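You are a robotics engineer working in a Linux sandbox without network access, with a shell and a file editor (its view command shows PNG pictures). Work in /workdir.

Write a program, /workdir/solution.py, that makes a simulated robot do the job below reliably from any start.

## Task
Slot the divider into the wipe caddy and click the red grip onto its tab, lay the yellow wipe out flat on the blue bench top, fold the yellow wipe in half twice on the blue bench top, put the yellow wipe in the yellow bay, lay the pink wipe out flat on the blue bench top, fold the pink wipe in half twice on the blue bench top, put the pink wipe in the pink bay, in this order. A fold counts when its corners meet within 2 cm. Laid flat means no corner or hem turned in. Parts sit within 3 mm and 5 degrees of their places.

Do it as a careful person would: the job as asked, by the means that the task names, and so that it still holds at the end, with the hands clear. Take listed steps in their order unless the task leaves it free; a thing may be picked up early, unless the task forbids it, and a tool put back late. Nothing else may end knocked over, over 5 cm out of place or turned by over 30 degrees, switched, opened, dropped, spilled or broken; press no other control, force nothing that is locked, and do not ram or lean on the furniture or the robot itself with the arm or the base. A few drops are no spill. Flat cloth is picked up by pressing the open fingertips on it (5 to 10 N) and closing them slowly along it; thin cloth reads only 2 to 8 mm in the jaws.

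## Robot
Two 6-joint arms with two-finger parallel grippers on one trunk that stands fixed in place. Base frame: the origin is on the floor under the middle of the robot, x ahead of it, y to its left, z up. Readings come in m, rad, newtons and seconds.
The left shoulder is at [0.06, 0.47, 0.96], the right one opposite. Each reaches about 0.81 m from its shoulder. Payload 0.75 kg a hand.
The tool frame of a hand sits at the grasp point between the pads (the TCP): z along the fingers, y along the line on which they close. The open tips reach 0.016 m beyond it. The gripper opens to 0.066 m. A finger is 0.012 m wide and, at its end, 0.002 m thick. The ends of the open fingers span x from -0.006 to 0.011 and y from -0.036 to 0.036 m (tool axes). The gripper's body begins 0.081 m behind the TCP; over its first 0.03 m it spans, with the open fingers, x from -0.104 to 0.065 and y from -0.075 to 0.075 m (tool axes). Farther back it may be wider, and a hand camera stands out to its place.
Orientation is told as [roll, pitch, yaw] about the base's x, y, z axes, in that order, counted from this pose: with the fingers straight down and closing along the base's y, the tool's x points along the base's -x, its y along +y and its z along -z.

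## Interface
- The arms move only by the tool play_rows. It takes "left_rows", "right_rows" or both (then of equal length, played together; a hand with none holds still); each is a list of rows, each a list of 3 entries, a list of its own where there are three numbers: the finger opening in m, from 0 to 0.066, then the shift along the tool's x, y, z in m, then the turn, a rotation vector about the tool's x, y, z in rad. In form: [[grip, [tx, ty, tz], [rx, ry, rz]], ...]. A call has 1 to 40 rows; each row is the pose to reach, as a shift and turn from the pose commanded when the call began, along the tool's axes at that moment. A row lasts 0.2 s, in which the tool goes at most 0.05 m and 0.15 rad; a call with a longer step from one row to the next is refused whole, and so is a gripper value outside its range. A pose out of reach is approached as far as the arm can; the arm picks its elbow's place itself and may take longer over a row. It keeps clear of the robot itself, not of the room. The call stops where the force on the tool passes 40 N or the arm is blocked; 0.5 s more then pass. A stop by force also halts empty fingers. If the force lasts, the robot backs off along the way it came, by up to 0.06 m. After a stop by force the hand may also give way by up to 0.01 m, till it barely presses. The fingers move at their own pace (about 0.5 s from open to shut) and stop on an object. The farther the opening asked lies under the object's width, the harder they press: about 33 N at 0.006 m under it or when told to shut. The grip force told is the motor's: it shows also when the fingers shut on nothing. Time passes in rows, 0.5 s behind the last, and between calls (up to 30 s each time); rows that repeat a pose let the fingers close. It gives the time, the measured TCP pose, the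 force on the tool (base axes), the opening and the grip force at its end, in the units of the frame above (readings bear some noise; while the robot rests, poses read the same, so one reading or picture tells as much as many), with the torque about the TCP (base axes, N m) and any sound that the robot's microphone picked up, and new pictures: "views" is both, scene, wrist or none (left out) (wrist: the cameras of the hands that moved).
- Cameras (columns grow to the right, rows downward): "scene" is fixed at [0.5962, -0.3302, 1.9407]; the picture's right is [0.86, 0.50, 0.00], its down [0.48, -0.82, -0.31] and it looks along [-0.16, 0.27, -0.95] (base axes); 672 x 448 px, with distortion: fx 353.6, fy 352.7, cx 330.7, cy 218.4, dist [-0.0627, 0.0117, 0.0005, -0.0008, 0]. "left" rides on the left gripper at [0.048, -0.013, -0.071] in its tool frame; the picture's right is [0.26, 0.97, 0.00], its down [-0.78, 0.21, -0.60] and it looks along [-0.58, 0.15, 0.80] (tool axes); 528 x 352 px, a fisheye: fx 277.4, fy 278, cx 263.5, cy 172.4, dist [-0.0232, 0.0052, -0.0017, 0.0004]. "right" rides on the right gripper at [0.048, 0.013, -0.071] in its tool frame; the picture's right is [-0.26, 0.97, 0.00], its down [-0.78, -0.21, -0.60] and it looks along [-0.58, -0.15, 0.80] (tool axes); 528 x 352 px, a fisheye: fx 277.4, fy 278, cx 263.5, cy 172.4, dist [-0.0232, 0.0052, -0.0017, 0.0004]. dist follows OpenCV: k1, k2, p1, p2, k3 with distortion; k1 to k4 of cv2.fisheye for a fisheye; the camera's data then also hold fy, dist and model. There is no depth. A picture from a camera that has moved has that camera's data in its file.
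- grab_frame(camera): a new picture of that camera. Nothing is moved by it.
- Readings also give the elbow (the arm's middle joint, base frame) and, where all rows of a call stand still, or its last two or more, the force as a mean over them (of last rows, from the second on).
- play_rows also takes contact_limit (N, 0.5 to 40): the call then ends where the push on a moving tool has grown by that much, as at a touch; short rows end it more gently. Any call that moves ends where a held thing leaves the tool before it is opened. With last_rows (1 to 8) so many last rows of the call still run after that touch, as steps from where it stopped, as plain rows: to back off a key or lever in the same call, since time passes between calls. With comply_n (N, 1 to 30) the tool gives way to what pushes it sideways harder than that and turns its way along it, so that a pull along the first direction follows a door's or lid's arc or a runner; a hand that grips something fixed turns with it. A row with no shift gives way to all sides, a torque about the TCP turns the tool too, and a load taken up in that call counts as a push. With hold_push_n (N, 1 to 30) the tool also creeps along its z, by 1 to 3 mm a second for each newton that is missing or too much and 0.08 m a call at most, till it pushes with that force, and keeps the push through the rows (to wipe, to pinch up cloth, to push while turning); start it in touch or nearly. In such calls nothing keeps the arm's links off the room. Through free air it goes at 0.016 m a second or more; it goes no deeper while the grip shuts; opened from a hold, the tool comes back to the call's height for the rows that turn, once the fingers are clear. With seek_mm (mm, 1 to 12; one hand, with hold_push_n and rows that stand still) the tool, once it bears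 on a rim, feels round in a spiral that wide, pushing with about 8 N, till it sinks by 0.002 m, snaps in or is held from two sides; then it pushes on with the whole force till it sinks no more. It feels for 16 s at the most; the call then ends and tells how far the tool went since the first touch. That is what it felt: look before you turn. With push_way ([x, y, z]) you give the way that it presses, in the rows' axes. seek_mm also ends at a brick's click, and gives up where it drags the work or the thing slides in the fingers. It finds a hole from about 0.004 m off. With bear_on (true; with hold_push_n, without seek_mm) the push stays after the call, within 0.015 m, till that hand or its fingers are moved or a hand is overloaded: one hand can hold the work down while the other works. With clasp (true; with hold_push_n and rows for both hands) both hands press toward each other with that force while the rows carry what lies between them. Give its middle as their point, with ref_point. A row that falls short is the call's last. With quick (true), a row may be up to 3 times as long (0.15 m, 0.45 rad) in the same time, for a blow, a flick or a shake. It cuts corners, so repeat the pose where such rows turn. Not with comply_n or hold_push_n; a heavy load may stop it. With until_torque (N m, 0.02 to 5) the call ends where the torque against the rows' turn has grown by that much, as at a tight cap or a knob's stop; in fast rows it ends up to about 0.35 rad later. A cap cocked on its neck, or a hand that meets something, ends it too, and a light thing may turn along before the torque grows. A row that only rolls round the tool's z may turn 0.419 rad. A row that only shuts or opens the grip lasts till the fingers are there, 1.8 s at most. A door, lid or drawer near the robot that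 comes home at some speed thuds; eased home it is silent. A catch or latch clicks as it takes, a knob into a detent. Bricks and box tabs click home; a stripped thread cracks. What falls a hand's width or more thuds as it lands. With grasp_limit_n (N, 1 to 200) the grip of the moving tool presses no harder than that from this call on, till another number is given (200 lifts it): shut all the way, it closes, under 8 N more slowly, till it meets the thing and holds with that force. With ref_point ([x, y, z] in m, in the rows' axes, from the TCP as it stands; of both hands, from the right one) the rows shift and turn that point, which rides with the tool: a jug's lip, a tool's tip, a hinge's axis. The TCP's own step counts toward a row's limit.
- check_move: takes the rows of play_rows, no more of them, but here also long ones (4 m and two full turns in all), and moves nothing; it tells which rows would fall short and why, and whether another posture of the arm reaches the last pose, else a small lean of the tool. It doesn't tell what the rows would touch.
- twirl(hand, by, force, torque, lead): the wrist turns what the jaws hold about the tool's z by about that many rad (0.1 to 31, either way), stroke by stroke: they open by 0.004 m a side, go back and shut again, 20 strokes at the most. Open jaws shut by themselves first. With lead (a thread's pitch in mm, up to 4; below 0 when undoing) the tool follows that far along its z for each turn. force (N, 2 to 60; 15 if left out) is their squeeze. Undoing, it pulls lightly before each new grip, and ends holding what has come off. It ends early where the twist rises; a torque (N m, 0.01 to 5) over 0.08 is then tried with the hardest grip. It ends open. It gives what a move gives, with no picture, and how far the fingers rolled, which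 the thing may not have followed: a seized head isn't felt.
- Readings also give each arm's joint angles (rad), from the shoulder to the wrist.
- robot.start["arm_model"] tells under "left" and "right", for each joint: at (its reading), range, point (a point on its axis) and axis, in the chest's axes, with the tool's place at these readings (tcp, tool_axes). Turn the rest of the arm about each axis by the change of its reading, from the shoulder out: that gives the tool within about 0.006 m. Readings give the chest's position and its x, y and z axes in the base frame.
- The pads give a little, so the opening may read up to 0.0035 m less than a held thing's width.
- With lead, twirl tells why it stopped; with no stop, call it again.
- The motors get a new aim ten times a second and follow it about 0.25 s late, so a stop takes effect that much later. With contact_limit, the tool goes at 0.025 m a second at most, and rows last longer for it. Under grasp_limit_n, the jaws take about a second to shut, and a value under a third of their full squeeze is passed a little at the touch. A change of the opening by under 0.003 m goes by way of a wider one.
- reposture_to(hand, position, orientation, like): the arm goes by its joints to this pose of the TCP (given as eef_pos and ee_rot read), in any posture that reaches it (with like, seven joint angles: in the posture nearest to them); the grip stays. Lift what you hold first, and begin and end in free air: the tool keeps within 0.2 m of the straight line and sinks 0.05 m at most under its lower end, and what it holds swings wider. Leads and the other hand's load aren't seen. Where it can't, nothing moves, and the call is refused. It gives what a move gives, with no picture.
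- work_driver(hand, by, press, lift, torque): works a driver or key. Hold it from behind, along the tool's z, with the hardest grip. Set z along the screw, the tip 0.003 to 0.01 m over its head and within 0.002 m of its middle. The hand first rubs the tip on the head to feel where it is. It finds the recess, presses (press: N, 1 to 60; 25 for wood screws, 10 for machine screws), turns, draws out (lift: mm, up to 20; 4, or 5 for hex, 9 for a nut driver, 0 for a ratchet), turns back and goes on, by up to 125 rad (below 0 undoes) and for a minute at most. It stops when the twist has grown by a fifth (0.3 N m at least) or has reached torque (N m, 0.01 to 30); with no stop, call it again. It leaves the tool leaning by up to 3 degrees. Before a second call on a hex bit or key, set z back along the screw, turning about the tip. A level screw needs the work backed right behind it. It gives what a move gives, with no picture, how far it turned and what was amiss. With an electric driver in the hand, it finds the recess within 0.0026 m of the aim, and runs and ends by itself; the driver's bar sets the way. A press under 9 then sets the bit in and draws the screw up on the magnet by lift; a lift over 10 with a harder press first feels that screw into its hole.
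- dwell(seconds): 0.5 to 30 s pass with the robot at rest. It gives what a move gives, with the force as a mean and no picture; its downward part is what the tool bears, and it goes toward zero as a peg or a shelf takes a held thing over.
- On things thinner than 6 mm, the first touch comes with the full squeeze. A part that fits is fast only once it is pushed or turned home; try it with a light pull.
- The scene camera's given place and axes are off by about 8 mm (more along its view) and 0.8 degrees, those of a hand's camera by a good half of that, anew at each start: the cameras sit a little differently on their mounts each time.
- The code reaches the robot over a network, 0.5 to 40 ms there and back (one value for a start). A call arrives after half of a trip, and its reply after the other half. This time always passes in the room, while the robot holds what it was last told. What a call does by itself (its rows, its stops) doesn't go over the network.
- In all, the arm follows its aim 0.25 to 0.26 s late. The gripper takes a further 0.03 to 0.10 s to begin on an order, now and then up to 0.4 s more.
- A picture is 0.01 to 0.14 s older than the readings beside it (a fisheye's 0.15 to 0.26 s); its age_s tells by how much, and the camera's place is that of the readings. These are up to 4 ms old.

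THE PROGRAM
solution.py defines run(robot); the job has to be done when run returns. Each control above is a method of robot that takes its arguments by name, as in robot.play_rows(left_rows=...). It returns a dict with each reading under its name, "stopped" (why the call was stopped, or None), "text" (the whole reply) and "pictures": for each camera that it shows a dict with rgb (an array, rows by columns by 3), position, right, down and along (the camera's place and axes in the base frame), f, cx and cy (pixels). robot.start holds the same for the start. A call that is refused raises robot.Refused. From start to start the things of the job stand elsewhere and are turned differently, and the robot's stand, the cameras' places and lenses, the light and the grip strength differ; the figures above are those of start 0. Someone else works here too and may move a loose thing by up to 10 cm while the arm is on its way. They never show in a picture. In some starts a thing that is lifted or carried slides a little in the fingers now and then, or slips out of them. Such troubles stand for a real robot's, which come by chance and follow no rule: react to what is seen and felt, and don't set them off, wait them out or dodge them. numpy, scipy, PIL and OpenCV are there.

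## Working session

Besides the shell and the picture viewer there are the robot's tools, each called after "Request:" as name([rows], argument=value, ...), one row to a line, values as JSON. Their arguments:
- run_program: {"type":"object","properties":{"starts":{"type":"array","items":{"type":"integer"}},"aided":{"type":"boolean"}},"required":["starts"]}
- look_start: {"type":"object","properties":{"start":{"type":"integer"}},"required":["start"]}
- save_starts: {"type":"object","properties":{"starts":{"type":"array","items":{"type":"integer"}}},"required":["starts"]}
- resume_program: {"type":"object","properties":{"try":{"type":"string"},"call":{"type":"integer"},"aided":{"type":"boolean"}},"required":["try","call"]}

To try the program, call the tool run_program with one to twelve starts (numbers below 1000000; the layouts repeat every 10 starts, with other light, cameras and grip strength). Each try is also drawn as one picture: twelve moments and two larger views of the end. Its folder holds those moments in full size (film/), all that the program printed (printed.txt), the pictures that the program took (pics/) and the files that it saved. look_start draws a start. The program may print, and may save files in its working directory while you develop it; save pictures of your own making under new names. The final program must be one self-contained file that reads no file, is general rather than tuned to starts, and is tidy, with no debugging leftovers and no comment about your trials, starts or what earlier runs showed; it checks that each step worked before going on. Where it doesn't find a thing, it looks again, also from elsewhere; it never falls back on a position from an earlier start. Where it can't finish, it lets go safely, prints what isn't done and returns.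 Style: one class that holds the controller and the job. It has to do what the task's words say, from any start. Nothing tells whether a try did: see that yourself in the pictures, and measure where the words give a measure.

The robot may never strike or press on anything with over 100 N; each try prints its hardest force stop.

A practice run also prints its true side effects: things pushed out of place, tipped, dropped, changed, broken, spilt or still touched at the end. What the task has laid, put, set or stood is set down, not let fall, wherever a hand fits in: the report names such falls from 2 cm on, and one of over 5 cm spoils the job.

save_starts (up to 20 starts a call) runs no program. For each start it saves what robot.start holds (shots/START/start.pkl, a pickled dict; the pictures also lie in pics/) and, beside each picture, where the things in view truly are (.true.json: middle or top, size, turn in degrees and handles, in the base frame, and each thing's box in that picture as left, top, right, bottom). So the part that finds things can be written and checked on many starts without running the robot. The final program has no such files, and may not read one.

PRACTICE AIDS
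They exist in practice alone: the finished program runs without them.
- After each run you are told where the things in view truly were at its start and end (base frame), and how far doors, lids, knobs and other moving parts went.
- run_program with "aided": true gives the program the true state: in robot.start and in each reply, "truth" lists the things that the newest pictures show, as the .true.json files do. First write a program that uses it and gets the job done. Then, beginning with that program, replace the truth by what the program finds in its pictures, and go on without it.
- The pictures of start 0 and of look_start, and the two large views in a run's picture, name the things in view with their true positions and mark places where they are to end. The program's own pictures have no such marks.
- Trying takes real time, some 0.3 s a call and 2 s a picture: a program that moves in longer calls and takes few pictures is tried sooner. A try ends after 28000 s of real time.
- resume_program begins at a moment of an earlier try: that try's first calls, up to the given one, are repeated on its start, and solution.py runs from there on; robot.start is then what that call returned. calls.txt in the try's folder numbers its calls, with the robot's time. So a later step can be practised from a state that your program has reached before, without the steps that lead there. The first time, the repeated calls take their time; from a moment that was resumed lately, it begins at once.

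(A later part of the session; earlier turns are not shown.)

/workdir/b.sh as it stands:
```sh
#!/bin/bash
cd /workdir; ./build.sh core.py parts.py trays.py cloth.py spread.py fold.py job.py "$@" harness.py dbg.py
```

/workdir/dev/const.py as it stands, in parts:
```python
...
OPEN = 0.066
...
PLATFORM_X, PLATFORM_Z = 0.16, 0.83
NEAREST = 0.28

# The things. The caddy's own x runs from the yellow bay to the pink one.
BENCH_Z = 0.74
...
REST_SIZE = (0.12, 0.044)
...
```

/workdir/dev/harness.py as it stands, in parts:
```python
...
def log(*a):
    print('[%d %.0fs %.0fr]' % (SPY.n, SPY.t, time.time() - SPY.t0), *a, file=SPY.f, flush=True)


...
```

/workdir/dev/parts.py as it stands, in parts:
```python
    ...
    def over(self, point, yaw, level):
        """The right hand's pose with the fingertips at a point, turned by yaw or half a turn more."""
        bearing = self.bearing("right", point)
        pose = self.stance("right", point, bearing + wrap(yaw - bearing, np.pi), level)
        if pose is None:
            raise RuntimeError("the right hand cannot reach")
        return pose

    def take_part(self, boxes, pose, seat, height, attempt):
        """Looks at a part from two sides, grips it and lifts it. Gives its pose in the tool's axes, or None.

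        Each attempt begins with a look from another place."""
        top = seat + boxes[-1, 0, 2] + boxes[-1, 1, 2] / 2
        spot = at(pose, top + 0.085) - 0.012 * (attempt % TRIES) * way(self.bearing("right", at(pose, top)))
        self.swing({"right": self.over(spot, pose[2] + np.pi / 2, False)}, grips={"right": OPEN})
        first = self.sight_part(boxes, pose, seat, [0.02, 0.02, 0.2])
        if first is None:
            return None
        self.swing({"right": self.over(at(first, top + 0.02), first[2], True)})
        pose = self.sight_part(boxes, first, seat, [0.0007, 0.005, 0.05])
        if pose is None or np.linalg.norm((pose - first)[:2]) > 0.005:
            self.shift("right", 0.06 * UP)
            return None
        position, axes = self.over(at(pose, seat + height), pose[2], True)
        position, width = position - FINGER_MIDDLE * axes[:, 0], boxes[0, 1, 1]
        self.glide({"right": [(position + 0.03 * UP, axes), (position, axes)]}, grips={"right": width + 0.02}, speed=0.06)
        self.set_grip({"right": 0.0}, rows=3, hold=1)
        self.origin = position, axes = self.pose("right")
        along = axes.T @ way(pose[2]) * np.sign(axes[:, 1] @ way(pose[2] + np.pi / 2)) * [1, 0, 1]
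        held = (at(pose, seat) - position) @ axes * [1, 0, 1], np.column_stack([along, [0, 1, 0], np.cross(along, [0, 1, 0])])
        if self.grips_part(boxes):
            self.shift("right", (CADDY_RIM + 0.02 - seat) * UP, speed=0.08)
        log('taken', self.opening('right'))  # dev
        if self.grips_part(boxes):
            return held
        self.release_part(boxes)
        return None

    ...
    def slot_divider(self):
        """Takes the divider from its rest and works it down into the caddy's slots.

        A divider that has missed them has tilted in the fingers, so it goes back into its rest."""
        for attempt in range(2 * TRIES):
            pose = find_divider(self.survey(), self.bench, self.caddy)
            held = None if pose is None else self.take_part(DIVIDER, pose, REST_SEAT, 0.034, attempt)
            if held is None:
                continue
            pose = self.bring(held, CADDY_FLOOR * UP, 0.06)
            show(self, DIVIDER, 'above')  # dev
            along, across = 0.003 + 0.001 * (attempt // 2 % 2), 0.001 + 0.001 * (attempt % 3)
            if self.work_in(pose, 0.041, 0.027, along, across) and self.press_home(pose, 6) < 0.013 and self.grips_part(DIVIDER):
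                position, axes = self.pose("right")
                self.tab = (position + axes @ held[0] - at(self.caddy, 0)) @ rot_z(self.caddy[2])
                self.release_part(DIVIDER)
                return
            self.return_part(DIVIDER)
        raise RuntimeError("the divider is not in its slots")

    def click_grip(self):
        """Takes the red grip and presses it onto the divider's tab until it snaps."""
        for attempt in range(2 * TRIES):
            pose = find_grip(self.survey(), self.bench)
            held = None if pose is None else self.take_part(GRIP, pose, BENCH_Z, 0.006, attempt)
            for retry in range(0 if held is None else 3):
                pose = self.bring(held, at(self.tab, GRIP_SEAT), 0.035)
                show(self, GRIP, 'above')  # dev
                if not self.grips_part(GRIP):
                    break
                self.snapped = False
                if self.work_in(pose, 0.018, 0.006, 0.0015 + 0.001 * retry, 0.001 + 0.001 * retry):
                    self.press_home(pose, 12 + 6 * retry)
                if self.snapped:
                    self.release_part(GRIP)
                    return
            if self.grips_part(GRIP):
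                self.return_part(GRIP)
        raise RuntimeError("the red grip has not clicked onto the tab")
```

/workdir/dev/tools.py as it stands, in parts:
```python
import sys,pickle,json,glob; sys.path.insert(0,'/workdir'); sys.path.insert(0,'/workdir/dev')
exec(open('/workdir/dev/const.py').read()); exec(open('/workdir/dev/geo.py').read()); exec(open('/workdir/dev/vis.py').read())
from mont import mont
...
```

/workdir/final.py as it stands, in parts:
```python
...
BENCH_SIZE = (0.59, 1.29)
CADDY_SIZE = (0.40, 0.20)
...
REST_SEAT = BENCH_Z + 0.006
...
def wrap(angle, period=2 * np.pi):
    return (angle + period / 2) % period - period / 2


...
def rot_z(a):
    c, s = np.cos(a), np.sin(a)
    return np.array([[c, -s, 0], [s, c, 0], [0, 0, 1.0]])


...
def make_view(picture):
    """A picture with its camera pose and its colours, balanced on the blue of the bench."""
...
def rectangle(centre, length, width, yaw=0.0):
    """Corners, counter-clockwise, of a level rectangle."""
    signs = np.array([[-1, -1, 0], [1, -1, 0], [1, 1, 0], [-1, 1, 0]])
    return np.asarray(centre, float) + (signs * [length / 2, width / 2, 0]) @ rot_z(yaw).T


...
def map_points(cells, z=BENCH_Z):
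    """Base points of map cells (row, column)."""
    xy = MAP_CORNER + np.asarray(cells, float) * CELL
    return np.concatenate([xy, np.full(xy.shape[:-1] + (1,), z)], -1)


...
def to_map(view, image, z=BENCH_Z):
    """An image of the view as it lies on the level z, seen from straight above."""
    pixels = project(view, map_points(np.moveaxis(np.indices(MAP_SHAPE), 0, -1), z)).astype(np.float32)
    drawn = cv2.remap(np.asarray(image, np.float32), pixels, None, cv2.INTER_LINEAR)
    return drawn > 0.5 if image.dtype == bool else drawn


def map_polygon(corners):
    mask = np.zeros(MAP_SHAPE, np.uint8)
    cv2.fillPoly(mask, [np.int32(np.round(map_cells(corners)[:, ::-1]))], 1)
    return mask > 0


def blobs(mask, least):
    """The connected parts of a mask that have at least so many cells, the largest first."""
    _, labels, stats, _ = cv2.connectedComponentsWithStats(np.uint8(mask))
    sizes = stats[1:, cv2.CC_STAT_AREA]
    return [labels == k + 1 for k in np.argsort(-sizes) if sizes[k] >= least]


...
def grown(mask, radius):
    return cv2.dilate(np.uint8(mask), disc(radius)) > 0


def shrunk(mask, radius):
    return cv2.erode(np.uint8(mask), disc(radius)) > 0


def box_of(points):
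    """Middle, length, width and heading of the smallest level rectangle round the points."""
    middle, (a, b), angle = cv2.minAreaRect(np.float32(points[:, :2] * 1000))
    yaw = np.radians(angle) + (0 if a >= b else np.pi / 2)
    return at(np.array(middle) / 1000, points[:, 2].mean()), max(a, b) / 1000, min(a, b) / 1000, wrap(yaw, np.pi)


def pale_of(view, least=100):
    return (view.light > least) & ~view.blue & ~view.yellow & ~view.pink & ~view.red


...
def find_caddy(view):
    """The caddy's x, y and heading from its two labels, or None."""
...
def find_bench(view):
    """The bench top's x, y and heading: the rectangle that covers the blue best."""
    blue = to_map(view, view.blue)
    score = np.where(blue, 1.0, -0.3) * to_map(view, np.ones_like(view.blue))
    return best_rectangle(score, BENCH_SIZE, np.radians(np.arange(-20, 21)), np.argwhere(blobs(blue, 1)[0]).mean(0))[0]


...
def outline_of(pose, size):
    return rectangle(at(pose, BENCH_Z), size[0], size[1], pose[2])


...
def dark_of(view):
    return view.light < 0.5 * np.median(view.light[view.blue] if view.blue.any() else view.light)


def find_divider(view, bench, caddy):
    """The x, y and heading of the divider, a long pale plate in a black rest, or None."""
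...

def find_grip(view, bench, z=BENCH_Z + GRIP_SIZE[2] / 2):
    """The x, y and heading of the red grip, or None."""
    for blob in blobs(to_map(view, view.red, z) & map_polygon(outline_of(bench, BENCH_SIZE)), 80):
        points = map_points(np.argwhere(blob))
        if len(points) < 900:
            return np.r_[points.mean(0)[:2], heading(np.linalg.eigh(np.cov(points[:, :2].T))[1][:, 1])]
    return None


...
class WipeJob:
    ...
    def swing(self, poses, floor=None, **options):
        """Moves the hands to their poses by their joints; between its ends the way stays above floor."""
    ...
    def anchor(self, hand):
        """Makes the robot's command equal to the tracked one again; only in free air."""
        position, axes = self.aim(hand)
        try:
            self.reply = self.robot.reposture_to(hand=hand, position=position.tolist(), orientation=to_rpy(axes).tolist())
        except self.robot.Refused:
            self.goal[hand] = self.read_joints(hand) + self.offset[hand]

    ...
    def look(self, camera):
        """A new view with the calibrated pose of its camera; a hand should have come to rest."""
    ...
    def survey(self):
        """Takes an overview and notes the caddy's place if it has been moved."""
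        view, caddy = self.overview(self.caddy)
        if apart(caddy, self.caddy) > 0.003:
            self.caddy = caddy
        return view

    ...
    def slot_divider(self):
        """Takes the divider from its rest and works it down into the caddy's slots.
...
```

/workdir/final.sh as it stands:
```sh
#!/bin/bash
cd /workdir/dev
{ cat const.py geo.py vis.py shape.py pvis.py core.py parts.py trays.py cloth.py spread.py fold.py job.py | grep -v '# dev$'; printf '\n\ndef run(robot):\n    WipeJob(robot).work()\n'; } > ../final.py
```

View /tmp/f.png

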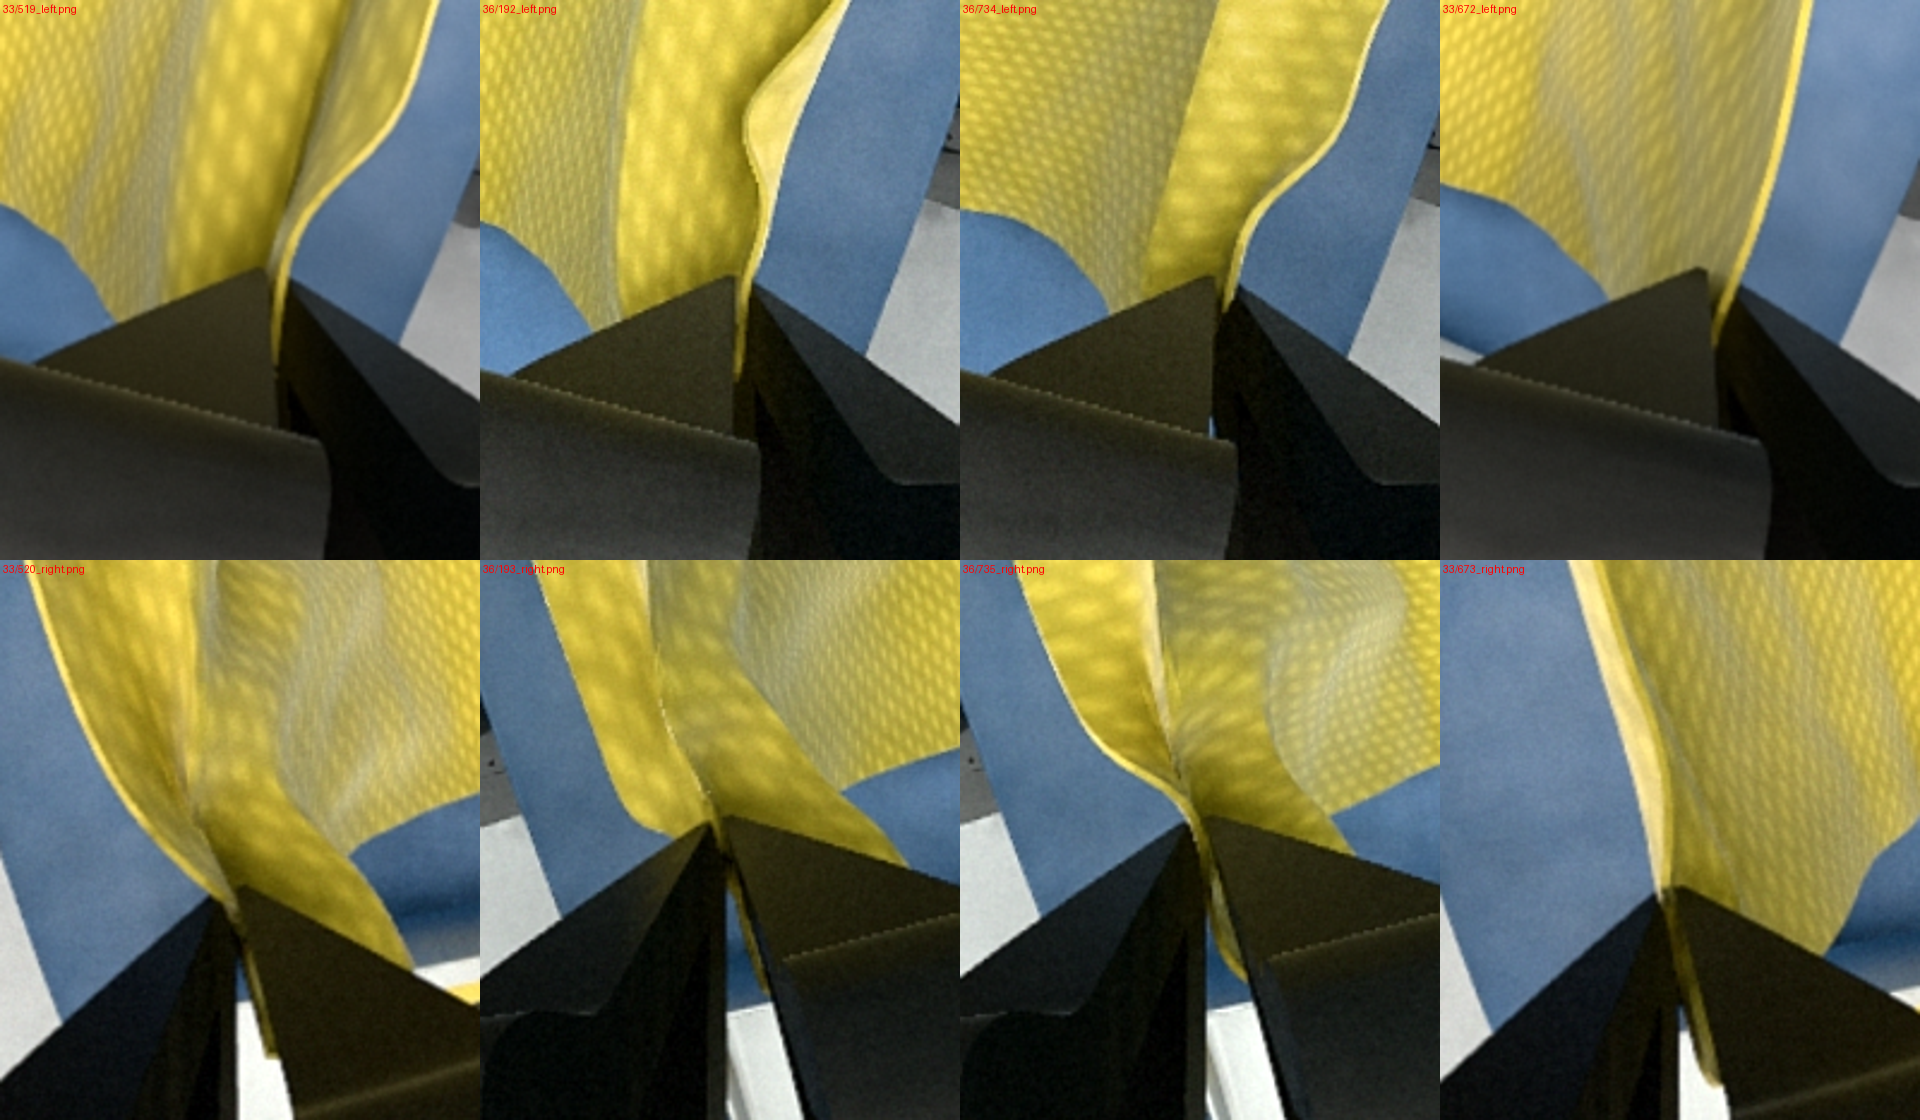

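```bash
cd /workdir; cat > cmd.txt <<'E'
def guard(job, survey=job.survey):
    def guarded():
        if job.reply["time"] > 380:
            raise RuntimeError('cap')
        return survey()
    job.survey = guarded
guard(job)
try:
    for step in (job.prepare, job.slot_divider, job.click_grip, job.make_room, job.put_trays_back, job.park):
        step()
except RuntimeError as e:
    log('NOT DONE', e)
    print('NOT DONE', e)
E
./final.sh; cp final.py bak/final_116.py; ./b.sh; grep -n "exec(" -B6 -A3 solution.py | head -30; cat dev/trays.py | grep -n "survey\|overview"
```

```text
2208-
2209-def run(robot):
2210-    job = start_job(robot, WipeJob)
2211-    for k in ('homes', 'inward'): job.__dict__.setdefault(k, {})
2212-    start = int(os.getcwd().split('start')[-1].split('_')[0])
2213-    try:
2214:        exec(open('/workdir/cmd.txt').read(), {**globals(), 'job': job, 'start': start})
2215-    except Exception:
2216-        import traceback; log(traceback.format_exc())
2217-
77:        for shade, pose in find_trays(self.survey(), self.bench, self.caddy).items():
```

Request:
run_program(starts=[32,35,39,41,43,44,46,48], aided=true)

```text
start 32: the program ran to its end; ended at 210 s after 112 calls; force stops 0; side effects: none; picture: runs/116_start32/film.png
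truly, at the start (base frame, m): divider middle [0.445, -0.375, 0.779], turned -23.0 degrees; red grip middle [0.424, -0.472, 0.751], turned 1.0 degrees; yellow wipe middle [0.394, 0.458, 0.766], its own corners [[0.377, 0.579, 0.747], [0.38, 0.465, 0.745], [0.498, 0.38, 0.771], [0.34, 0.498, 0.751]], 19% lying open; blue bench top top [0.56, 0.1, 0.74], turned -90.0 degrees; yellow bay top [0.405, -0.2, 0.744], turned -90.0 degrees; pink wipe middle [0.617, 0.46, 0.758], its own corners [[0.64, 0.537, 0.741], [0.575, 0.464, 0.741], [0.584, 0.322, 0.744], [0.732, 0.508, 0.741]], 32% lying open; pink bay top [0.605, -0.2, 0.744], turned -90.0 degrees; black wash tray middle [0.465, 0.099, 0.752], turned -10.0 degrees; wipe caddy middle [0.505, -0.2, 0.76], turned -90.0 degrees; white wash tray middle [0.399, 0.481, 0.752], turned -102.0 degrees; divider rest middle [0.445, -0.375, 0.752], turned -23.0 degrees
truly, at the end (base frame, m): divider middle [0.505, -0.2, 0.777], turned 90.0 degrees; red grip middle [0.505, -0.2, 0.807], turned 90.0 degrees; yellow wipe middle [0.394, 0.458, 0.766], its own corners [[0.377, 0.579, 0.747], [0.38, 0.465, 0.745], [0.498, 0.38, 0.771], [0.34, 0.498, 0.751]], 19% lying open; blue bench top top [0.56, 0.1, 0.74], turned -90.0 degrees; yellow bay top [0.405, -0.2, 0.744], turned -90.0 degrees; pink wipe middle [0.617, 0.46, 0.758], its own corners [[0.64, 0.537, 0.741], [0.575, 0.464, 0.741], [0.584, 0.322, 0.744], [0.732, 0.508, 0.741]], 32% lying open; pink bay top [0.605, -0.2, 0.744], turned -90.0 degrees; white wash tray middle [0.399, 0.481, 0.752], turned -102.0 degrees; divider rest middle [0.444, -0.375, 0.752], turned -22.0 degrees

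start 35: the program ran to its end; ended at 136 s after 72 calls; force stops 0; side effects: none; picture: runs/116_start35/film.png
truly, at the start (base frame, m): divider middle [0.63, -0.44, 0.779], turned 34.0 degrees; red grip middle [0.361, -0.435, 0.751], turned 133.0 degrees; yellow wipe middle [0.391, 0.406, 0.762], its own corners [[0.371, 0.518, 0.746], [0.389, 0.42, 0.745], [0.492, 0.326, 0.758], [0.316, 0.428, 0.752]], 20% lying open; blue bench top top [0.56, 0.05, 0.74], turned -90.0 degrees; yellow bay top [0.405, -0.25, 0.744], turned -90.0 degrees; pink wipe middle [0.609, 0.416, 0.765], its own corners [[0.639, 0.484, 0.742], [0.581, 0.417, 0.741], [0.596, 0.285, 0.742], [0.723, 0.435, 0.743]], 25% lying open; pink bay top [0.605, -0.25, 0.744], turned -90.0 degrees; white wash tray middle [0.404, 0.373, 0.752], turned -93.0 degrees; divider rest middle [0.63, -0.44, 0.752], turned 34.0 degrees
truly, at the end (base frame, m): divider middle [0.505, -0.249, 0.777], turned 90.0 degrees; red grip middle [0.505, -0.249, 0.807], turned -90.0 degrees; yellow wipe middle [0.391, 0.406, 0.762], its own corners [[0.371, 0.518, 0.746], [0.389, 0.42, 0.745], [0.492, 0.326, 0.758], [0.316, 0.428, 0.752]], 20% lying open; blue bench top top [0.56, 0.05, 0.74], turned -90.0 degrees; yellow bay top [0.405, -0.25, 0.744], turned -90.0 degrees; pink wipe middle [0.609, 0.416, 0.765], its own corners [[0.639, 0.484, 0.742], [0.581, 0.417, 0.741], [0.596, 0.285, 0.742], [0.723, 0.435, 0.743]], 25% lying open; pink bay top [0.605, -0.25, 0.744], turned -90.0 degrees; white wash tray middle [0.404, 0.373, 0.752], turned -93.0 degrees

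start 39: the program ran to its end; ended at 59 s after 26 calls; force stops 0; side effects: none; picture: runs/116_start39/film.png
truly, at the start (base frame, m): divider middle [0.584, -0.412, 0.779], turned 16.0 degrees; red grip middle [0.348, -0.039, 0.751], turned 154.0 degrees; yellow wipe middle [0.336, 0.404, 0.762], its own corners [[0.318, 0.52, 0.745], [0.332, 0.418, 0.745], [0.422, 0.281, 0.741], [0.253, 0.417, 0.742]], 29% lying open; blue bench top top [0.51, 0.05, 0.74], turned -90.0 degrees; yellow bay top [0.355, -0.25, 0.744], turned -90.0 degrees; pink wipe middle [0.567, 0.41, 0.758], its own corners [[0.59, 0.487, 0.741], [0.525, 0.414, 0.741], [0.534, 0.272, 0.744], [0.682, 0.458, 0.741]], 32% lying open; pink bay top [0.555, -0.25, 0.744], turned -90.0 degrees; white wash tray middle [0.353, 0.472, 0.752], turned -75.0 degrees; divider rest middle [0.584, -0.412, 0.752], turned 16.0 degrees; black wash tray middle [0.643, 0.042, 0.752], turned 163.0 degrees
truly, at the end (base frame, m): divider middle [0.584, -0.412, 0.779], turned 16.0 degrees; red grip middle [0.348, -0.039, 0.751], turned 154.0 degrees; yellow wipe middle [0.336, 0.404, 0.762], its own corners [[0.318, 0.52, 0.745], [0.332, 0.418, 0.745], [0.422, 0.281, 0.741], [0.253, 0.417, 0.742]], 29% lying open; blue bench top top [0.51, 0.05, 0.74], turned -90.0 degrees; yellow bay top [0.355, -0.25, 0.744], turned -90.0 degrees; pink wipe middle [0.567, 0.41, 0.758], its own corners [[0.59, 0.487, 0.741], [0.525, 0.414, 0.741], [0.534, 0.272, 0.744], [0.682, 0.458, 0.741]], 32% lying open; pink bay top [0.555, -0.25, 0.744], turned -90.0 degrees; white wash tray middle [0.353, 0.472, 0.752], turned -75.0 degrees
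NOT DONE the right hand cannot reach

start 41: the program ran to its end; ended at 174 s after 99 calls; force stops 0; side effects: none; picture: runs/116_start41/film.png
truly, at the start (base frame, m): divider middle [0.542, -0.451, 0.779], turned 6.0 degrees; red grip middle [0.417, -0.503, 0.751], turned -1.0 degrees; yellow wipe middle [0.339, 0.402, 0.763], its own corners [[0.313, 0.513, 0.745], [0.333, 0.418, 0.745], [0.443, 0.306, 0.77], [0.256, 0.418, 0.745]], 28% lying open; blue bench top top [0.51, 0.05, 0.74], turned -90.0 degrees; yellow bay top [0.355, -0.25, 0.744], turned -90.0 degrees; pink wipe middle [0.567, 0.41, 0.758], its own corners [[0.59, 0.487, 0.741], [0.525, 0.414, 0.741], [0.534, 0.271, 0.744], [0.683, 0.458, 0.741]], 32% lying open; pink bay top [0.555, -0.25, 0.744], turned -90.0 degrees; white wash tray middle [0.343, 0.409, 0.752], turned -81.0 degrees; wipe caddy middle [0.455, -0.25, 0.76], turned -90.0 degrees; black wash tray middle [0.498, 0.059, 0.752], turned -142.0 degrees
truly, at the end (base frame, m): divider middle [0.455, -0.249, 0.777], turned 90.0 degrees; red grip middle [0.455, -0.249, 0.807], turned 90.0 degrees; yellow wipe middle [0.339, 0.402, 0.763], its own corners [[0.313, 0.513, 0.745], [0.333, 0.418, 0.745], [0.443, 0.306, 0.77], [0.256, 0.418, 0.745]], 28% lying open; blue bench top top [0.51, 0.05, 0.74], turned -90.0 degrees; yellow bay top [0.355, -0.25, 0.744], turned -90.0 degrees; pink wipe middle [0.567, 0.41, 0.758], its own corners [[0.59, 0.487, 0.741], [0.525, 0.414, 0.741], [0.534, 0.271, 0.744], [0.683, 0.458, 0.741]], 32% lying open; pink bay top [0.555, -0.25, 0.744], turned -90.0 degrees; white wash tray middle [0.343, 0.409, 0.752], turned -81.0 degrees; divider rest middle [0.542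, -0.451, 0.752], turned 6.0 degrees

start 43: the program ran to its end; ended at 185 s after 108 calls; force stops 0; side effects: none; picture: runs/116_start43/film.png
truly, at the start (base frame, m): divider middle [0.585, -0.442, 0.779], turned 3.0 degrees; red grip middle [0.467, -0.509, 0.751], turned -137.0 degrees; yellow wipe middle [0.337, 0.394, 0.761], its own corners [[0.308, 0.498, 0.745], [0.342, 0.421, 0.745], [0.436, 0.345, 0.774], [0.25, 0.382, 0.745]], 28% lying open; blue bench top top [0.51, 0.05, 0.74], turned -90.0 degrees; yellow bay top [0.355, -0.25, 0.744], turned -90.0 degrees; pink wipe middle [0.569, 0.413, 0.765], its own corners [[0.592, 0.491, 0.742], [0.534, 0.413, 0.741], [0.508, 0.288, 0.745], [0.679, 0.44, 0.755]], 29% lying open; pink bay top [0.555, -0.25, 0.744], turned -90.0 degrees; white wash tray middle [0.34, 0.378, 0.752], turned -99.0 degrees; black wash tray middle [0.593, 0.298, 0.752], turned -84.0 degrees; divider rest middle [0.585, -0.442, 0.752], turned 3.0 degrees
truly, at the end (base frame, m): divider middle [0.455, -0.25, 0.777], turned 90.0 degrees; red grip middle [0.455, -0.25, 0.807], turned -90.0 degrees; yellow wipe middle [0.337, 0.394, 0.761], its own corners [[0.308, 0.498, 0.745], [0.342, 0.421, 0.745], [0.436, 0.345, 0.774], [0.25, 0.382, 0.745]], 28% lying open; blue bench top top [0.51, 0.05, 0.74], turned -90.0 degrees; yellow bay top [0.355, -0.25, 0.744], turned -90.0 degrees; pink wipe middle [0.574, 0.419, 0.763], its own corners [[0.593, 0.499, 0.743], [0.538, 0.441, 0.741], [0.515, 0.289, 0.745], [0.698, 0.445, 0.748]], 33% lying open; pink bay top [0.555, -0.25, 0.744], turned -90.0 degrees; white wash tray middle [0.34, 0.378, 0.752], turned -99.0 degrees

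start 44: the program ran to its end; ended at 189 s after 105 calls; force stops 0; side effects: none; picture: runs/116_start44/film.png
truly, at the start (base frame, m): divider middle [0.583, -0.476, 0.779], turned 24.0 degrees; red grip middle [0.46, -0.543, 0.751], turned 81.0 degrees; yellow wipe middle [0.291, 0.361, 0.766], its own corners [[0.277, 0.479, 0.746], [0.281, 0.367, 0.745], [0.388, 0.265, 0.748], [0.232, 0.394, 0.745]], 19% lying open; blue bench top top [0.46, 0.0, 0.74], turned -90.0 degrees; yellow bay top [0.305, -0.3, 0.744], turned -90.0 degrees; pink wipe middle [0.518, 0.362, 0.763], its own corners [[0.546, 0.45, 0.747], [0.479, 0.368, 0.745], [0.459, 0.247, 0.767], [0.62, 0.362, 0.752]], 26% lying open; pink bay top [0.505, -0.3, 0.744], turned -90.0 degrees; wipe caddy middle [0.405, -0.3, 0.76], turned -90.0 degrees; white wash tray middle [0.296, 0.408, 0.752], turned -92.0 degrees; black wash tray middle [0.54, 0.304, 0.752], turned -78.0 degrees
truly, at the end (base frame, m): divider middle [0.405, -0.301, 0.777], turned 90.0 degrees; red grip middle [0.405, -0.301, 0.807], turned 90.0 degrees; yellow wipe middle [0.291, 0.361, 0.766], its own corners [[0.277, 0.479, 0.746], [0.281, 0.367, 0.745], [0.388, 0.265, 0.748], [0.232, 0.394, 0.745]], 19% lying open; blue bench top top [0.46, 0.0, 0.74], turned -90.0 degrees; yellow bay top [0.305, -0.3, 0.744], turned -90.0 degrees; pink wipe middle [0.518, 0.362, 0.763], its own corners [[0.546, 0.45, 0.747], [0.479, 0.368, 0.745], [0.459, 0.247, 0.767], [0.62, 0.362, 0.752]], 26% lying open; pink bay top [0.505, -0.3, 0.744], turned -90.0 degrees; white wash tray middle [0.296, 0.408, 0.752], turned -92.0 degrees; wipe caddy middle [0.405, -0.3, 0.76], turned -90.0 degrees; divider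 rest middle [0.584, -0.477, 0.752], turned 24.0 degrees

start 46: the program ran to its end; ended at 178 s after 99 calls; force stops 0; side effects: none; picture: runs/116_start46/film.png
truly, at the start (base frame, m): divider middle [0.428, -0.441, 0.779], turned -30.0 degrees; red grip middle [0.26, -0.413, 0.751], turned -92.0 degrees; yellow wipe middle [0.336, 0.403, 0.764], its own corners [[0.323, 0.524, 0.745], [0.344, 0.419, 0.745], [0.432, 0.318, 0.746], [0.263, 0.423, 0.755]], 25% lying open; blue bench top top [0.51, 0.05, 0.74], turned -90.0 degrees; yellow bay top [0.355, -0.25, 0.744], turned -90.0 degrees; pink wipe middle [0.574, 0.422, 0.766], its own corners [[0.593, 0.491, 0.741], [0.552, 0.42, 0.745], [0.512, 0.312, 0.745], [0.688, 0.445, 0.741]], 27% lying open; pink bay top [0.555, -0.25, 0.744], turned -90.0 degrees; white wash tray middle [0.351, 0.427, 0.752], turned -88.0 degrees; black wash tray middle [0.58, 0.304, 0.752], turned -91.0 degrees; wipe caddy middle [0.455, -0.25, 0.76], turned -90.0 degrees
truly, at the end (base frame, m): divider middle [0.455, -0.249, 0.777], turned 90.0 degrees; red grip middle [0.455, -0.249, 0.807], turned -90.0 degrees; yellow wipe middle [0.336, 0.403, 0.764], its own corners [[0.323, 0.524, 0.745], [0.344, 0.419, 0.745], [0.432, 0.318, 0.746], [0.263, 0.423, 0.755]], 25% lying open; blue bench top top [0.51, 0.05, 0.74], turned -90.0 degrees; yellow bay top [0.355, -0.25, 0.744], turned -90.0 degrees; pink wipe middle [0.576, 0.426, 0.765], its own corners [[0.596, 0.493, 0.741], [0.554, 0.423, 0.745], [0.516, 0.315, 0.745], [0.692, 0.45, 0.741]], 27% lying open; pink bay top [0.555, -0.25, 0.744], turned -90.0 degrees; white wash tray middle [0.351, 0.427, 0.752], turned -88.0 degrees;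 divider rest middle [0.428, -0.441, 0.752], turned -30.0 degrees

start 48: the program ran to its end; ended at 175 s after 99 calls; force stops 0; side effects: none; picture: runs/116_start48/film.png
truly, at the start (base frame, m): divider middle [0.674, -0.324, 0.779], turned -20.0 degrees; red grip middle [0.362, -0.406, 0.751], turned -18.0 degrees; yellow wipe middle [0.387, 0.505, 0.762], its own corners [[0.373, 0.626, 0.745], [0.381, 0.518, 0.745], [0.481, 0.39, 0.743], [0.325, 0.536, 0.745]], 27% lying open; blue bench top top [0.56, 0.15, 0.74], turned -90.0 degrees; yellow bay top [0.405, -0.15, 0.744], turned -90.0 degrees; pink wipe middle [0.625, 0.506, 0.765], its own corners [[0.65, 0.594, 0.741], [0.575, 0.525, 0.746], [0.552, 0.425, 0.745], [0.667, 0.499, 0.745]], 24% lying open; pink bay top [0.605, -0.15, 0.744], turned -90.0 degrees; white wash tray middle [0.4, 0.545, 0.752], turned -90.0 degrees; black wash tray middle [0.637, 0.432, 0.752], turned -96.0 degrees
truly, at the end (base frame, m): divider middle [0.505, -0.151, 0.777], turned 90.0 degrees; red grip middle [0.505, -0.151, 0.807], turned 90.0 degrees; yellow wipe middle [0.387, 0.505, 0.762], its own corners [[0.373, 0.626, 0.745], [0.381, 0.518, 0.745], [0.481, 0.39, 0.743], [0.325, 0.536, 0.745]], 27% lying open; blue bench top top [0.56, 0.15, 0.74], turned -90.0 degrees; yellow bay top [0.405, -0.15, 0.744], turned -90.0 degrees; pink wipe middle [0.628, 0.508, 0.763], its own corners [[0.645, 0.614, 0.741], [0.575, 0.527, 0.746], [0.553, 0.425, 0.745], [0.648, 0.493, 0.745]], 26% lying open; pink bay top [0.605, -0.15, 0.744], turned -90.0 degrees; white wash tray middle [0.4, 0.545, 0.752], turned -90.0 degrees
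```

```bash
cd /workdir; cp solution.py bak/devbuild_116.py; cp final.py solution.py; for r in runs/116_start*; do echo $r; cat $r/log.txt | grep -E "home |worked|above|NOT DONE|Traceback|Error" | cut -c1-150; done
```

```text
runs/116_start32
[40 79s 87r] above [0.504, -0.2, 0.834] 90.0 0 [0.801, 0.867] tool err [-0.7 -0.4 -2.6] 0.003
[42 88s 97r] worked -0.0013
[45 91s 102r] home -7.535541621028763e-06
[63 119s 136r] above [0.506, -0.201, 0.84] 90.0 0 [0.829, 0.851] tool err [ 0.5 -0.9 -2.1] 0.0168
[65 128s 145r] worked -0.0027
[68 130s 149r] home -0.00010960663785819502
runs/116_start35
[40 78s 90r] above [0.503, -0.251, 0.832] 90.0 1 [0.799, 0.865] tool err [-1.8  0.3 -5.1] 0.003
[42 87s 100r] worked -0.0005
[45 90s 104r] home -7.053704772375102e-05
[63 118s 137r] above [0.505, -0.25, 0.841] -90.0 0 [0.83, 0.852] tool err [-0.5 -0.9 -1.1] 0.0171
[65 126s 146r] worked -0.0017
[68 129s 151r] home -0.0002865261629605431
runs/116_start39
[26 58s 70r] NOT DONE the right hand cannot reach
runs/116_start41
[40 79s 91r] above [0.454, -0.25, 0.832] 90.0 0 [0.799, 0.866] tool err [-0.4  0.1 -3.9] 0.003
[42 87s 100r] worked -0.0005
[45 91s 104r] home 0.0005928301801569891
[63 118s 134r] above [0.456, -0.25, 0.841] 90.0 0 [0.83, 0.852] tool err [-0.1 -0.4 -0.8] 0.0172
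[65 127s 146r] worked -0.0012
[68 129s 150r] home -2.3457696677442463e-05
runs/116_start43
[40 80s 89r] above [0.453, -0.252, 0.834] 90.0 1 [0.801, 0.867] tool err [-1.8 -0.7 -3.5] 0.003
[42 88s 98r] worked -0.0012
[45 92s 103r] home -0.0006949869059258429
[72 128s 145r] above [0.457, -0.251, 0.842] -90.0 0 [0.831, 0.854] tool err [ 1.  -1.4  0.1] 0.0174
[74 136s 155r] worked 0.0002
[77 139s 161r] home -0.0006685915258679564
runs/116_start44
[40 78s 93r] above [0.407, -0.301, 0.836] 90.0 0 [0.802, 0.869] tool err [ 1.1  0.2 -1.6] 0.0029
[42 86s 102r] worked 0.0085
[46 99s 115r] worked 0.0006
[64 123s 145r] above [0.404, -0.301, 0.837] 90.0 0 [0.804, 0.87] tool err [-1.8  0.1 -0.8] 0.0029
[66 132s 155r] worked 0.0003
[69 135s 160r] home -0.000895209472846048
[96 172s 201r] above [0.407, -0.302, 0.841] 90.0 0 [0.83, 0.852] tool err [ 1.  -0.2 -1.6] 0.0166
[98 180s 213r] worked -0.0003
[101 183s 218r] home -0.0004163385926903018
runs/116_start46
[40 83s 98r] above [0.456, -0.249, 0.836] 90.0 0 [0.803, 0.869] tool err [ 0.8  0.2 -0.5] 0.0031
[42 91s 107r] worked -0.0003
[45 95s 112r] home 0.0005616483972498143
[63 120s 141r] above [0.456, -0.25, 0.842] -90.0 0 [0.831, 0.853] tool err [0.7 0.1 0.5] 0.017
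[65 128s 151r] worked 0.0004
[68 131s 155r] home 1.660126176850074e-05
runs/116_start48
[40 77s 90r] above [0.504, -0.151, 0.828] 90.0 1 [0.794, 0.862] tool err [-1.8 -1.7 -8.8] 0.0031
[42 86s 98r] worked -0.0024
[45 89s 102r] home -0.00014258559845947705
[63 116s 132r] above [0.504, -0.15, 0.84] 90.0 0 [0.829, 0.851] tool err [-0.5  0.2 -2.9] 0.0173
[65 125s 144r] worked -0.0012
[68 128s 149r] home -0.0011842409161196832
```

```bash
cd /workdir; cat runs/116_start39/log.txt | cut -c1-250; ls runs/116_start39/pics runs/116_start39 | tr '\n' ' '; cat > /tmp/fd.py <<'E'
import sys, json, glob, os; sys.path.insert(0,'/workdir')
import numpy as np, cv2
from PIL import Image
from final import *
def load(f):
    j=json.load(open(f[:-4]+'.json')); j['rgb']=np.array(Image.open(f).convert('RGB'))
    return make_view(j)
f=sorted(glob.glob('/workdir/runs/116_start39/pics/*_scene.png'))[-1]
v=load(f); c=find_caddy(v); b=find_bench(v); print(f,c,b,find_divider(v,b,c))
z=REST_SEAT+0.027
free = map_polygon(outline_of(b, BENCH_SIZE)) & ~map_polygon(outline_of(c, np.add(CADDY_SIZE, 0.012)))
free &= ~grown(to_map(v, v.yellow | v.pink, z), 5)
pale, dark = to_map(v, pale_of(v, 90), z) & free, to_map(v, dark_of(v), z) & free
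for rest in blobs(shrunk(grown(dark, 5), 5), 250): print(box_of(map_points(np.argwhere(rest))))
im=np.dstack([pale*255,dark*255,free*90]).astype(np.uint8)
W=Image.new('RGB',(672+850,450)); W.paste(Image.open(f),(0,0)); W.paste(Image.fromarray(im),(672,0)); W.save('/tmp/fd.png')
E
python3 /tmp/fd.py; grep -n "def stance" -A26 dev/core.py
```

```text
[26 58s 70r] fit_caddy 165 163 [-0.2 -0.   1.8]
[26 58s 70r] NOT DONE the right hand cannot reach
runs/116_start39: calls.txt dbg film film.png log.txt pics plays.pkl printed.txt solution.py texts.txt  runs/116_start39/pics: 000_left.json 000_left.png 000_right.json 000_right.png 000_scene.json 000_scene.png 005_scene.json 005_scene.png 008_right.json 008_right.png 010_right.json 010_right.png 013_right.json 013_right.png 015_right.json 015_right.png 018_right.json 018_right.png 023_left.json 023_left.png 025_left.json 025_left.png 028_left.json 028_left.png 030_left.json 030_left.png 033_scene.json 033_scene.png 034_scene.json 034_scene.png /workdir/runs/116_start39/pics/034_scene.png [ 0.46399913 -0.24734825 -0.00497508] [0.522 0.05  0.   ] [ 0.60122295 -0.4053751   0.36172925]
(array([0.65206818, 0.04841338, 0.74      ]), 0.2422942352294922, 0.19171841430664063, np.float64(-0.2931868717746049))
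(array([ 0.59280505, -0.38312781,  0.74      ]), 0.1374112548828125, 0.039079803466796875, np.float64(0.36172924796121997))
(array([0.253, 0.647, 0.74 ]), 0.098, 0.05, np.float64(-1.5707963267948966))
107:    def stance(self, hand, tip, yaw, level=False, least=0.0, tilt=np.eye(3)):
108-        """The most upright pose with the fingertips at a point, or None; level keeps both equally high, but for tilt."""
109-        toward = self.bearing(hand, tip)
110-        if level:
111-            toward = yaw + np.pi * (np.cos(yaw - toward) < 0)
112-        for lean in np.arange(least, 0.85 if level else 1.6, 0.02):
113-            axes = tilt @ attitude(yaw, lean, toward)
114-            if self.reaches(hand, tip - TIP * axes[:, 2], axes):
115-                return tip - TIP * axes[:, 2], axes
116-        return None
117-
118-    def balls(self, hand, pose):
119-        """Middles and radii of balls that cover the gripper and the forearm."""
120-        q = self.joints(hand, *pose)
121-        forearm = (rot_z(q[0]) @ rot_y(q[1] + q[2]))[:, 2]
122-        middles = pose[0] + HAND_BALLS[:, :3] @ pose[1].T
123-        return np.vstack([middles, middles[-1] - np.outer([0.06, 0.12, 0.18], forearm)]), np.r_[HAND_BALLS[:, 3], [0.04] * 3]
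124-
125-    def boxes(self, but=None):
126-        """What stands in the hands' way: x, y and heading, size and top of each."""
127-        trays = [(pose, TRAY_SIZE, TRAY_RIM) for shade, pose in self.trays.items() if shade != but]
128-        return [(np.array([PLATFORM_X - 1, 0, 0]), (2, 2), PLATFORM_Z), (self.caddy, CADDY_SIZE, CADDY_RIM),
129-                (self.caddy, (GRIP_SIZE[1], GRIP_SIZE[0]), GRIP_TOP)] + trays
130-
131-    def clearance(self, poses, but=None):
132-        """How much room there is between the two arms, and between them and the things round them."""
133-        balls = [self.balls(hand, pose) for hand, pose in poses.items()]
```

View /tmp/fd.png

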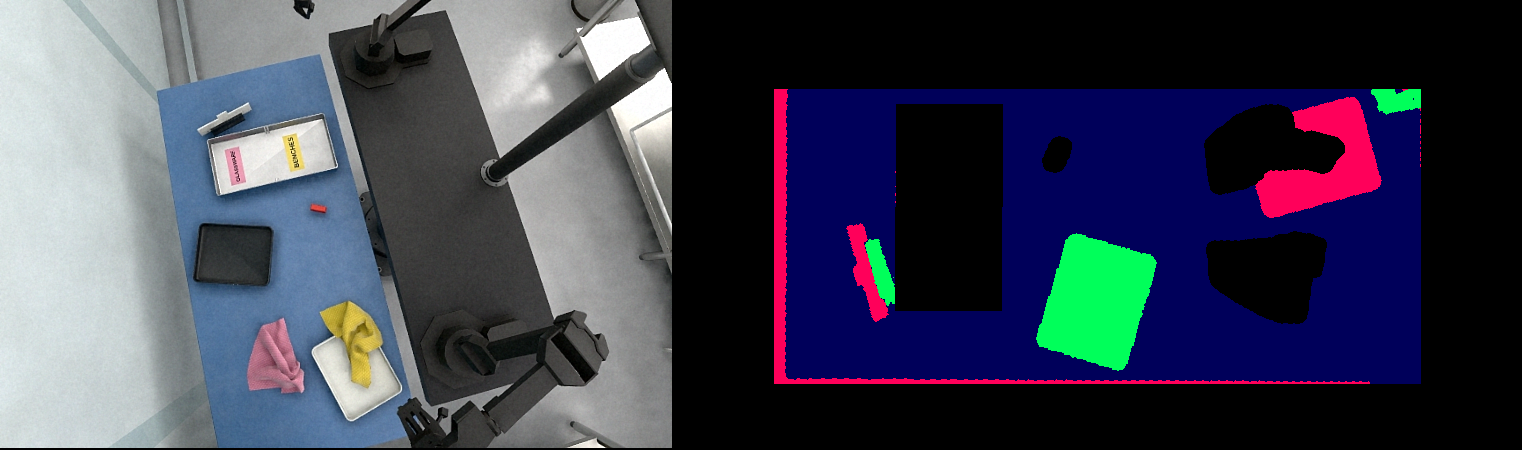

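```bash
cd /workdir; cp final.py /tmp/final_old.py; python3 - <<'E'
p='dev/pvis.py'; s=open(p).read()
old=s[s.index("    for rest in blobs(shrunk(grown(dark, 5), 5), 250):"):s.index("def find_grip")]
new='''    longest, found = 0.1, None
    for rest in blobs(shrunk(grown(dark, 5), 5), 250):
        middle, length, width, yaw = box_of(map_points(np.argwhere(rest)))
        if -0.025 < length - REST_SIZE[0] < 0.045 and width < REST_SIZE[1] + 0.02 and middle[1] < RIGHT_REACH_Y:
            plate = map_points(np.argwhere(pale & map_polygon(rectangle(middle, 0.22, 0.07, yaw)) & grown(rest, 22)))
            along, aside = ((plate - middle) @ rot_z(yaw))[:, :2].T
            if len(plate) > 60 and np.ptp(along) > longest:
                longest, found = np.ptp(along), np.r_[(middle + rot_z(yaw) @ [0, np.median(aside), 0])[:2], yaw]
    return found


'''
s=s.replace(old,new); open(p,'w').write(s)
p='dev/const.py'; s=open(p).read()
s=s.replace("NEAREST = 0.28\n","NEAREST = 0.28\nRIGHT_REACH_Y = 0.25\n"); open(p,'w').write(s)
p='dev/parts.py'; s=open(p).read()
s=s.replace('''    def take_part(''','''    def search(self, find, attempt):
        """What find makes of an overview or else of a look of the right hand, from another place at each attempt."""
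        found = find(self.survey())
        if found is None:
            spot = np.array([NEAREST + 0.08 * (attempt // 2 % 2), self.caddy[1] - 0.18 * (-1) ** attempt, BENCH_Z + 0.25])
            self.swing({"right": self.over(spot, 0.0, False)}, grips={"right": OPEN})
            self.anchor("right")
            found = find(self.look("right"))
            log('search', attempt, found)  # dev
        return found

    def take_part(''')
s=s.replace("pose = find_divider(self.survey(), self.bench, self.caddy)","pose = self.search(lambda view: find_divider(view, self.bench, self.caddy), attempt)")
s=s.replace("pose = find_grip(self.survey(), self.bench)","pose = self.search(lambda view: find_grip(view, self.bench), attempt)")
open(p,'w').write(s)
E
./final.sh; cat > /tmp/fd2.py <<'E'
import sys, json, glob, os, re; sys.path[:0]=['/workdir','/tmp']
import numpy as np
from PIL import Image
import final as N, final_old as O
T={0:(.617,-.428,-16),1:(.542,-.451,6),2:(.445,-.375,-23),3:(.585,-.442,3),4:(.583,-.476,24),5:(.63,-.44,34),6:(.428,-.441,-30),7:(.628,-.429,9),8:(.674,-.324,-20),9:(.584,-.412,16)}
rng=np.random.default_rng(0)
for d in sorted(glob.glob('/workdir/runs/11[2-6]_start*')):
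    s=int(d.split('start')[-1]); f=d+'/pics/034_scene.png'
    if not os.path.exists(f): continue
    j=json.load(open(f[:-4]+'.json')); j['rgb']=np.array(Image.open(f).convert('RGB'))
    out={'N':[],'O':[]}
    for k in range(4):
        v=N.make_view(j); v.place=v.place+rng.normal(0,0.008,3)*(k>0)
        c=N.find_caddy(v); b=N.find_bench(v)
        if c is None: continue
        c[:2]+=rng.normal(0,0.004,2)*(k>0)
        for n,M in (('N',N),('O',O)):
            p=M.find_divider(v,b,c); t=T[s%10]
            out[n].append(None if p is None else (int(1000*np.hypot(p[0]-t[0],p[1]-t[1])), int(np.degrees(N.wrap(p[2]-np.radians(t[2]),np.pi)))))
    print(os.path.basename(d), out['N'], '' if out['N']==out['O'] else 'OLD %s'%out['O'])
E
timeout 250 python3 /tmp/fd2.py
```

```text
112_start10 [(37, 0), (34, 0), (25, 0), (38, 0)] OLD [(37, 0), None, (25, 0), (38, 0)]
112_start14 [(21, 0), (22, 0), (13, 0), (25, 0)] 
112_start18 [(16, 0), (5, 0), (26, 0), (15, 0)] 
112_start19 [(10, 0), (6, 0), (9, 0), (15, 0)] 
113_start21 [(9, 0), (13, 0), (6, 0), (13, 0)] 
113_start22 [(8, 0), (21, 0), (10, 0), (10, 0)] 
113_start25 [(24, 0), (11, 0), (21, 0), (37, 0)] 
113_start27 [(9, 0), (9, -1), (14, 0), (19, 0)] 
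114_start30 [(16, 0), (24, 0), (6, 0), (12, 0)] 
114_start33 [(11, 0), (16, 0), (11, 0), (23, 0)] 
114_start36 [(15, 0), (18, 0), (16, 0), (11, 0)] 
114_start38 [(13, 1), (26, 0), (9, 0), (6, 0)] 
115_start30 [(16, 0), (8, 0), (9, 0), (6, 0)] 
115_start31 [(6, 0), (5, 0), (28, 2), (9, 0)] 
115_start34 [(12, 0), (4, 0), (11, 0), (9, 0)] 
115_start37 [(21, -1), (20, 0), (29, 0), (24, 0)] 
116_start32 [(14, -1), (19, -1), (2, 0), (22, 0)] 
116_start35 [(9, -1), (16, -1), (29, -1), (6, -1)] 
116_start39 [(18, 4), (13, 5), (18, -1), (16, 0)] OLD [(18, 4), (1109, 74), (18, -1), (16, 0)]
116_start41 [(8, 0), (17, 0), (10, 0), (10, 0)] 
116_start43 [(16, 0), (18, 0), (24, 0), (13, 0)] 
116_start44 [(13, 0), (20, 0), (32, 0), (32, 0)] 
116_start46 [(13, 0), (21, 0), (15, 0), (26, 0)] OLD [None, None, None, None]
116_start48 [(24, 1), (22, 1), (45, 0), (13, 1)] 
```

```bash
cd /workdir; cat > cmd.txt <<'E'
def guard(job, survey=job.survey):
    def guarded():
        if job.reply["time"] > 330:
            raise RuntimeError('cap')
        return survey()
    job.survey = guarded
guard(job)
G = type(job).slot_divider.__globals__
if start >= 50:
    for name in ('find_divider', 'find_grip'):
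        G[name] = (lambda f: lambda view, *a: f(view, *a) if hasattr(view, 'joints') else None)(G[name])
try:
    for step in (job.prepare, job.slot_divider, job.click_grip, job.make_room, job.put_trays_back, job.park):
        step()
except RuntimeError as e:
    log('NOT DONE', e)
    print('NOT DONE', e)
E
cp final.py bak/final_117.py; ./b.sh; grep -n "find_grip\|find_divider" final.py
```

```text
608:def find_divider(view, bench, caddy):
625:def find_grip(view, bench, z=BENCH_Z + GRIP_SIZE[2] / 2):
1209:            pose = self.search(lambda view: find_divider(view, self.bench, self.caddy), attempt)
1226:            pose = self.search(lambda view: find_grip(view, self.bench), attempt)
```

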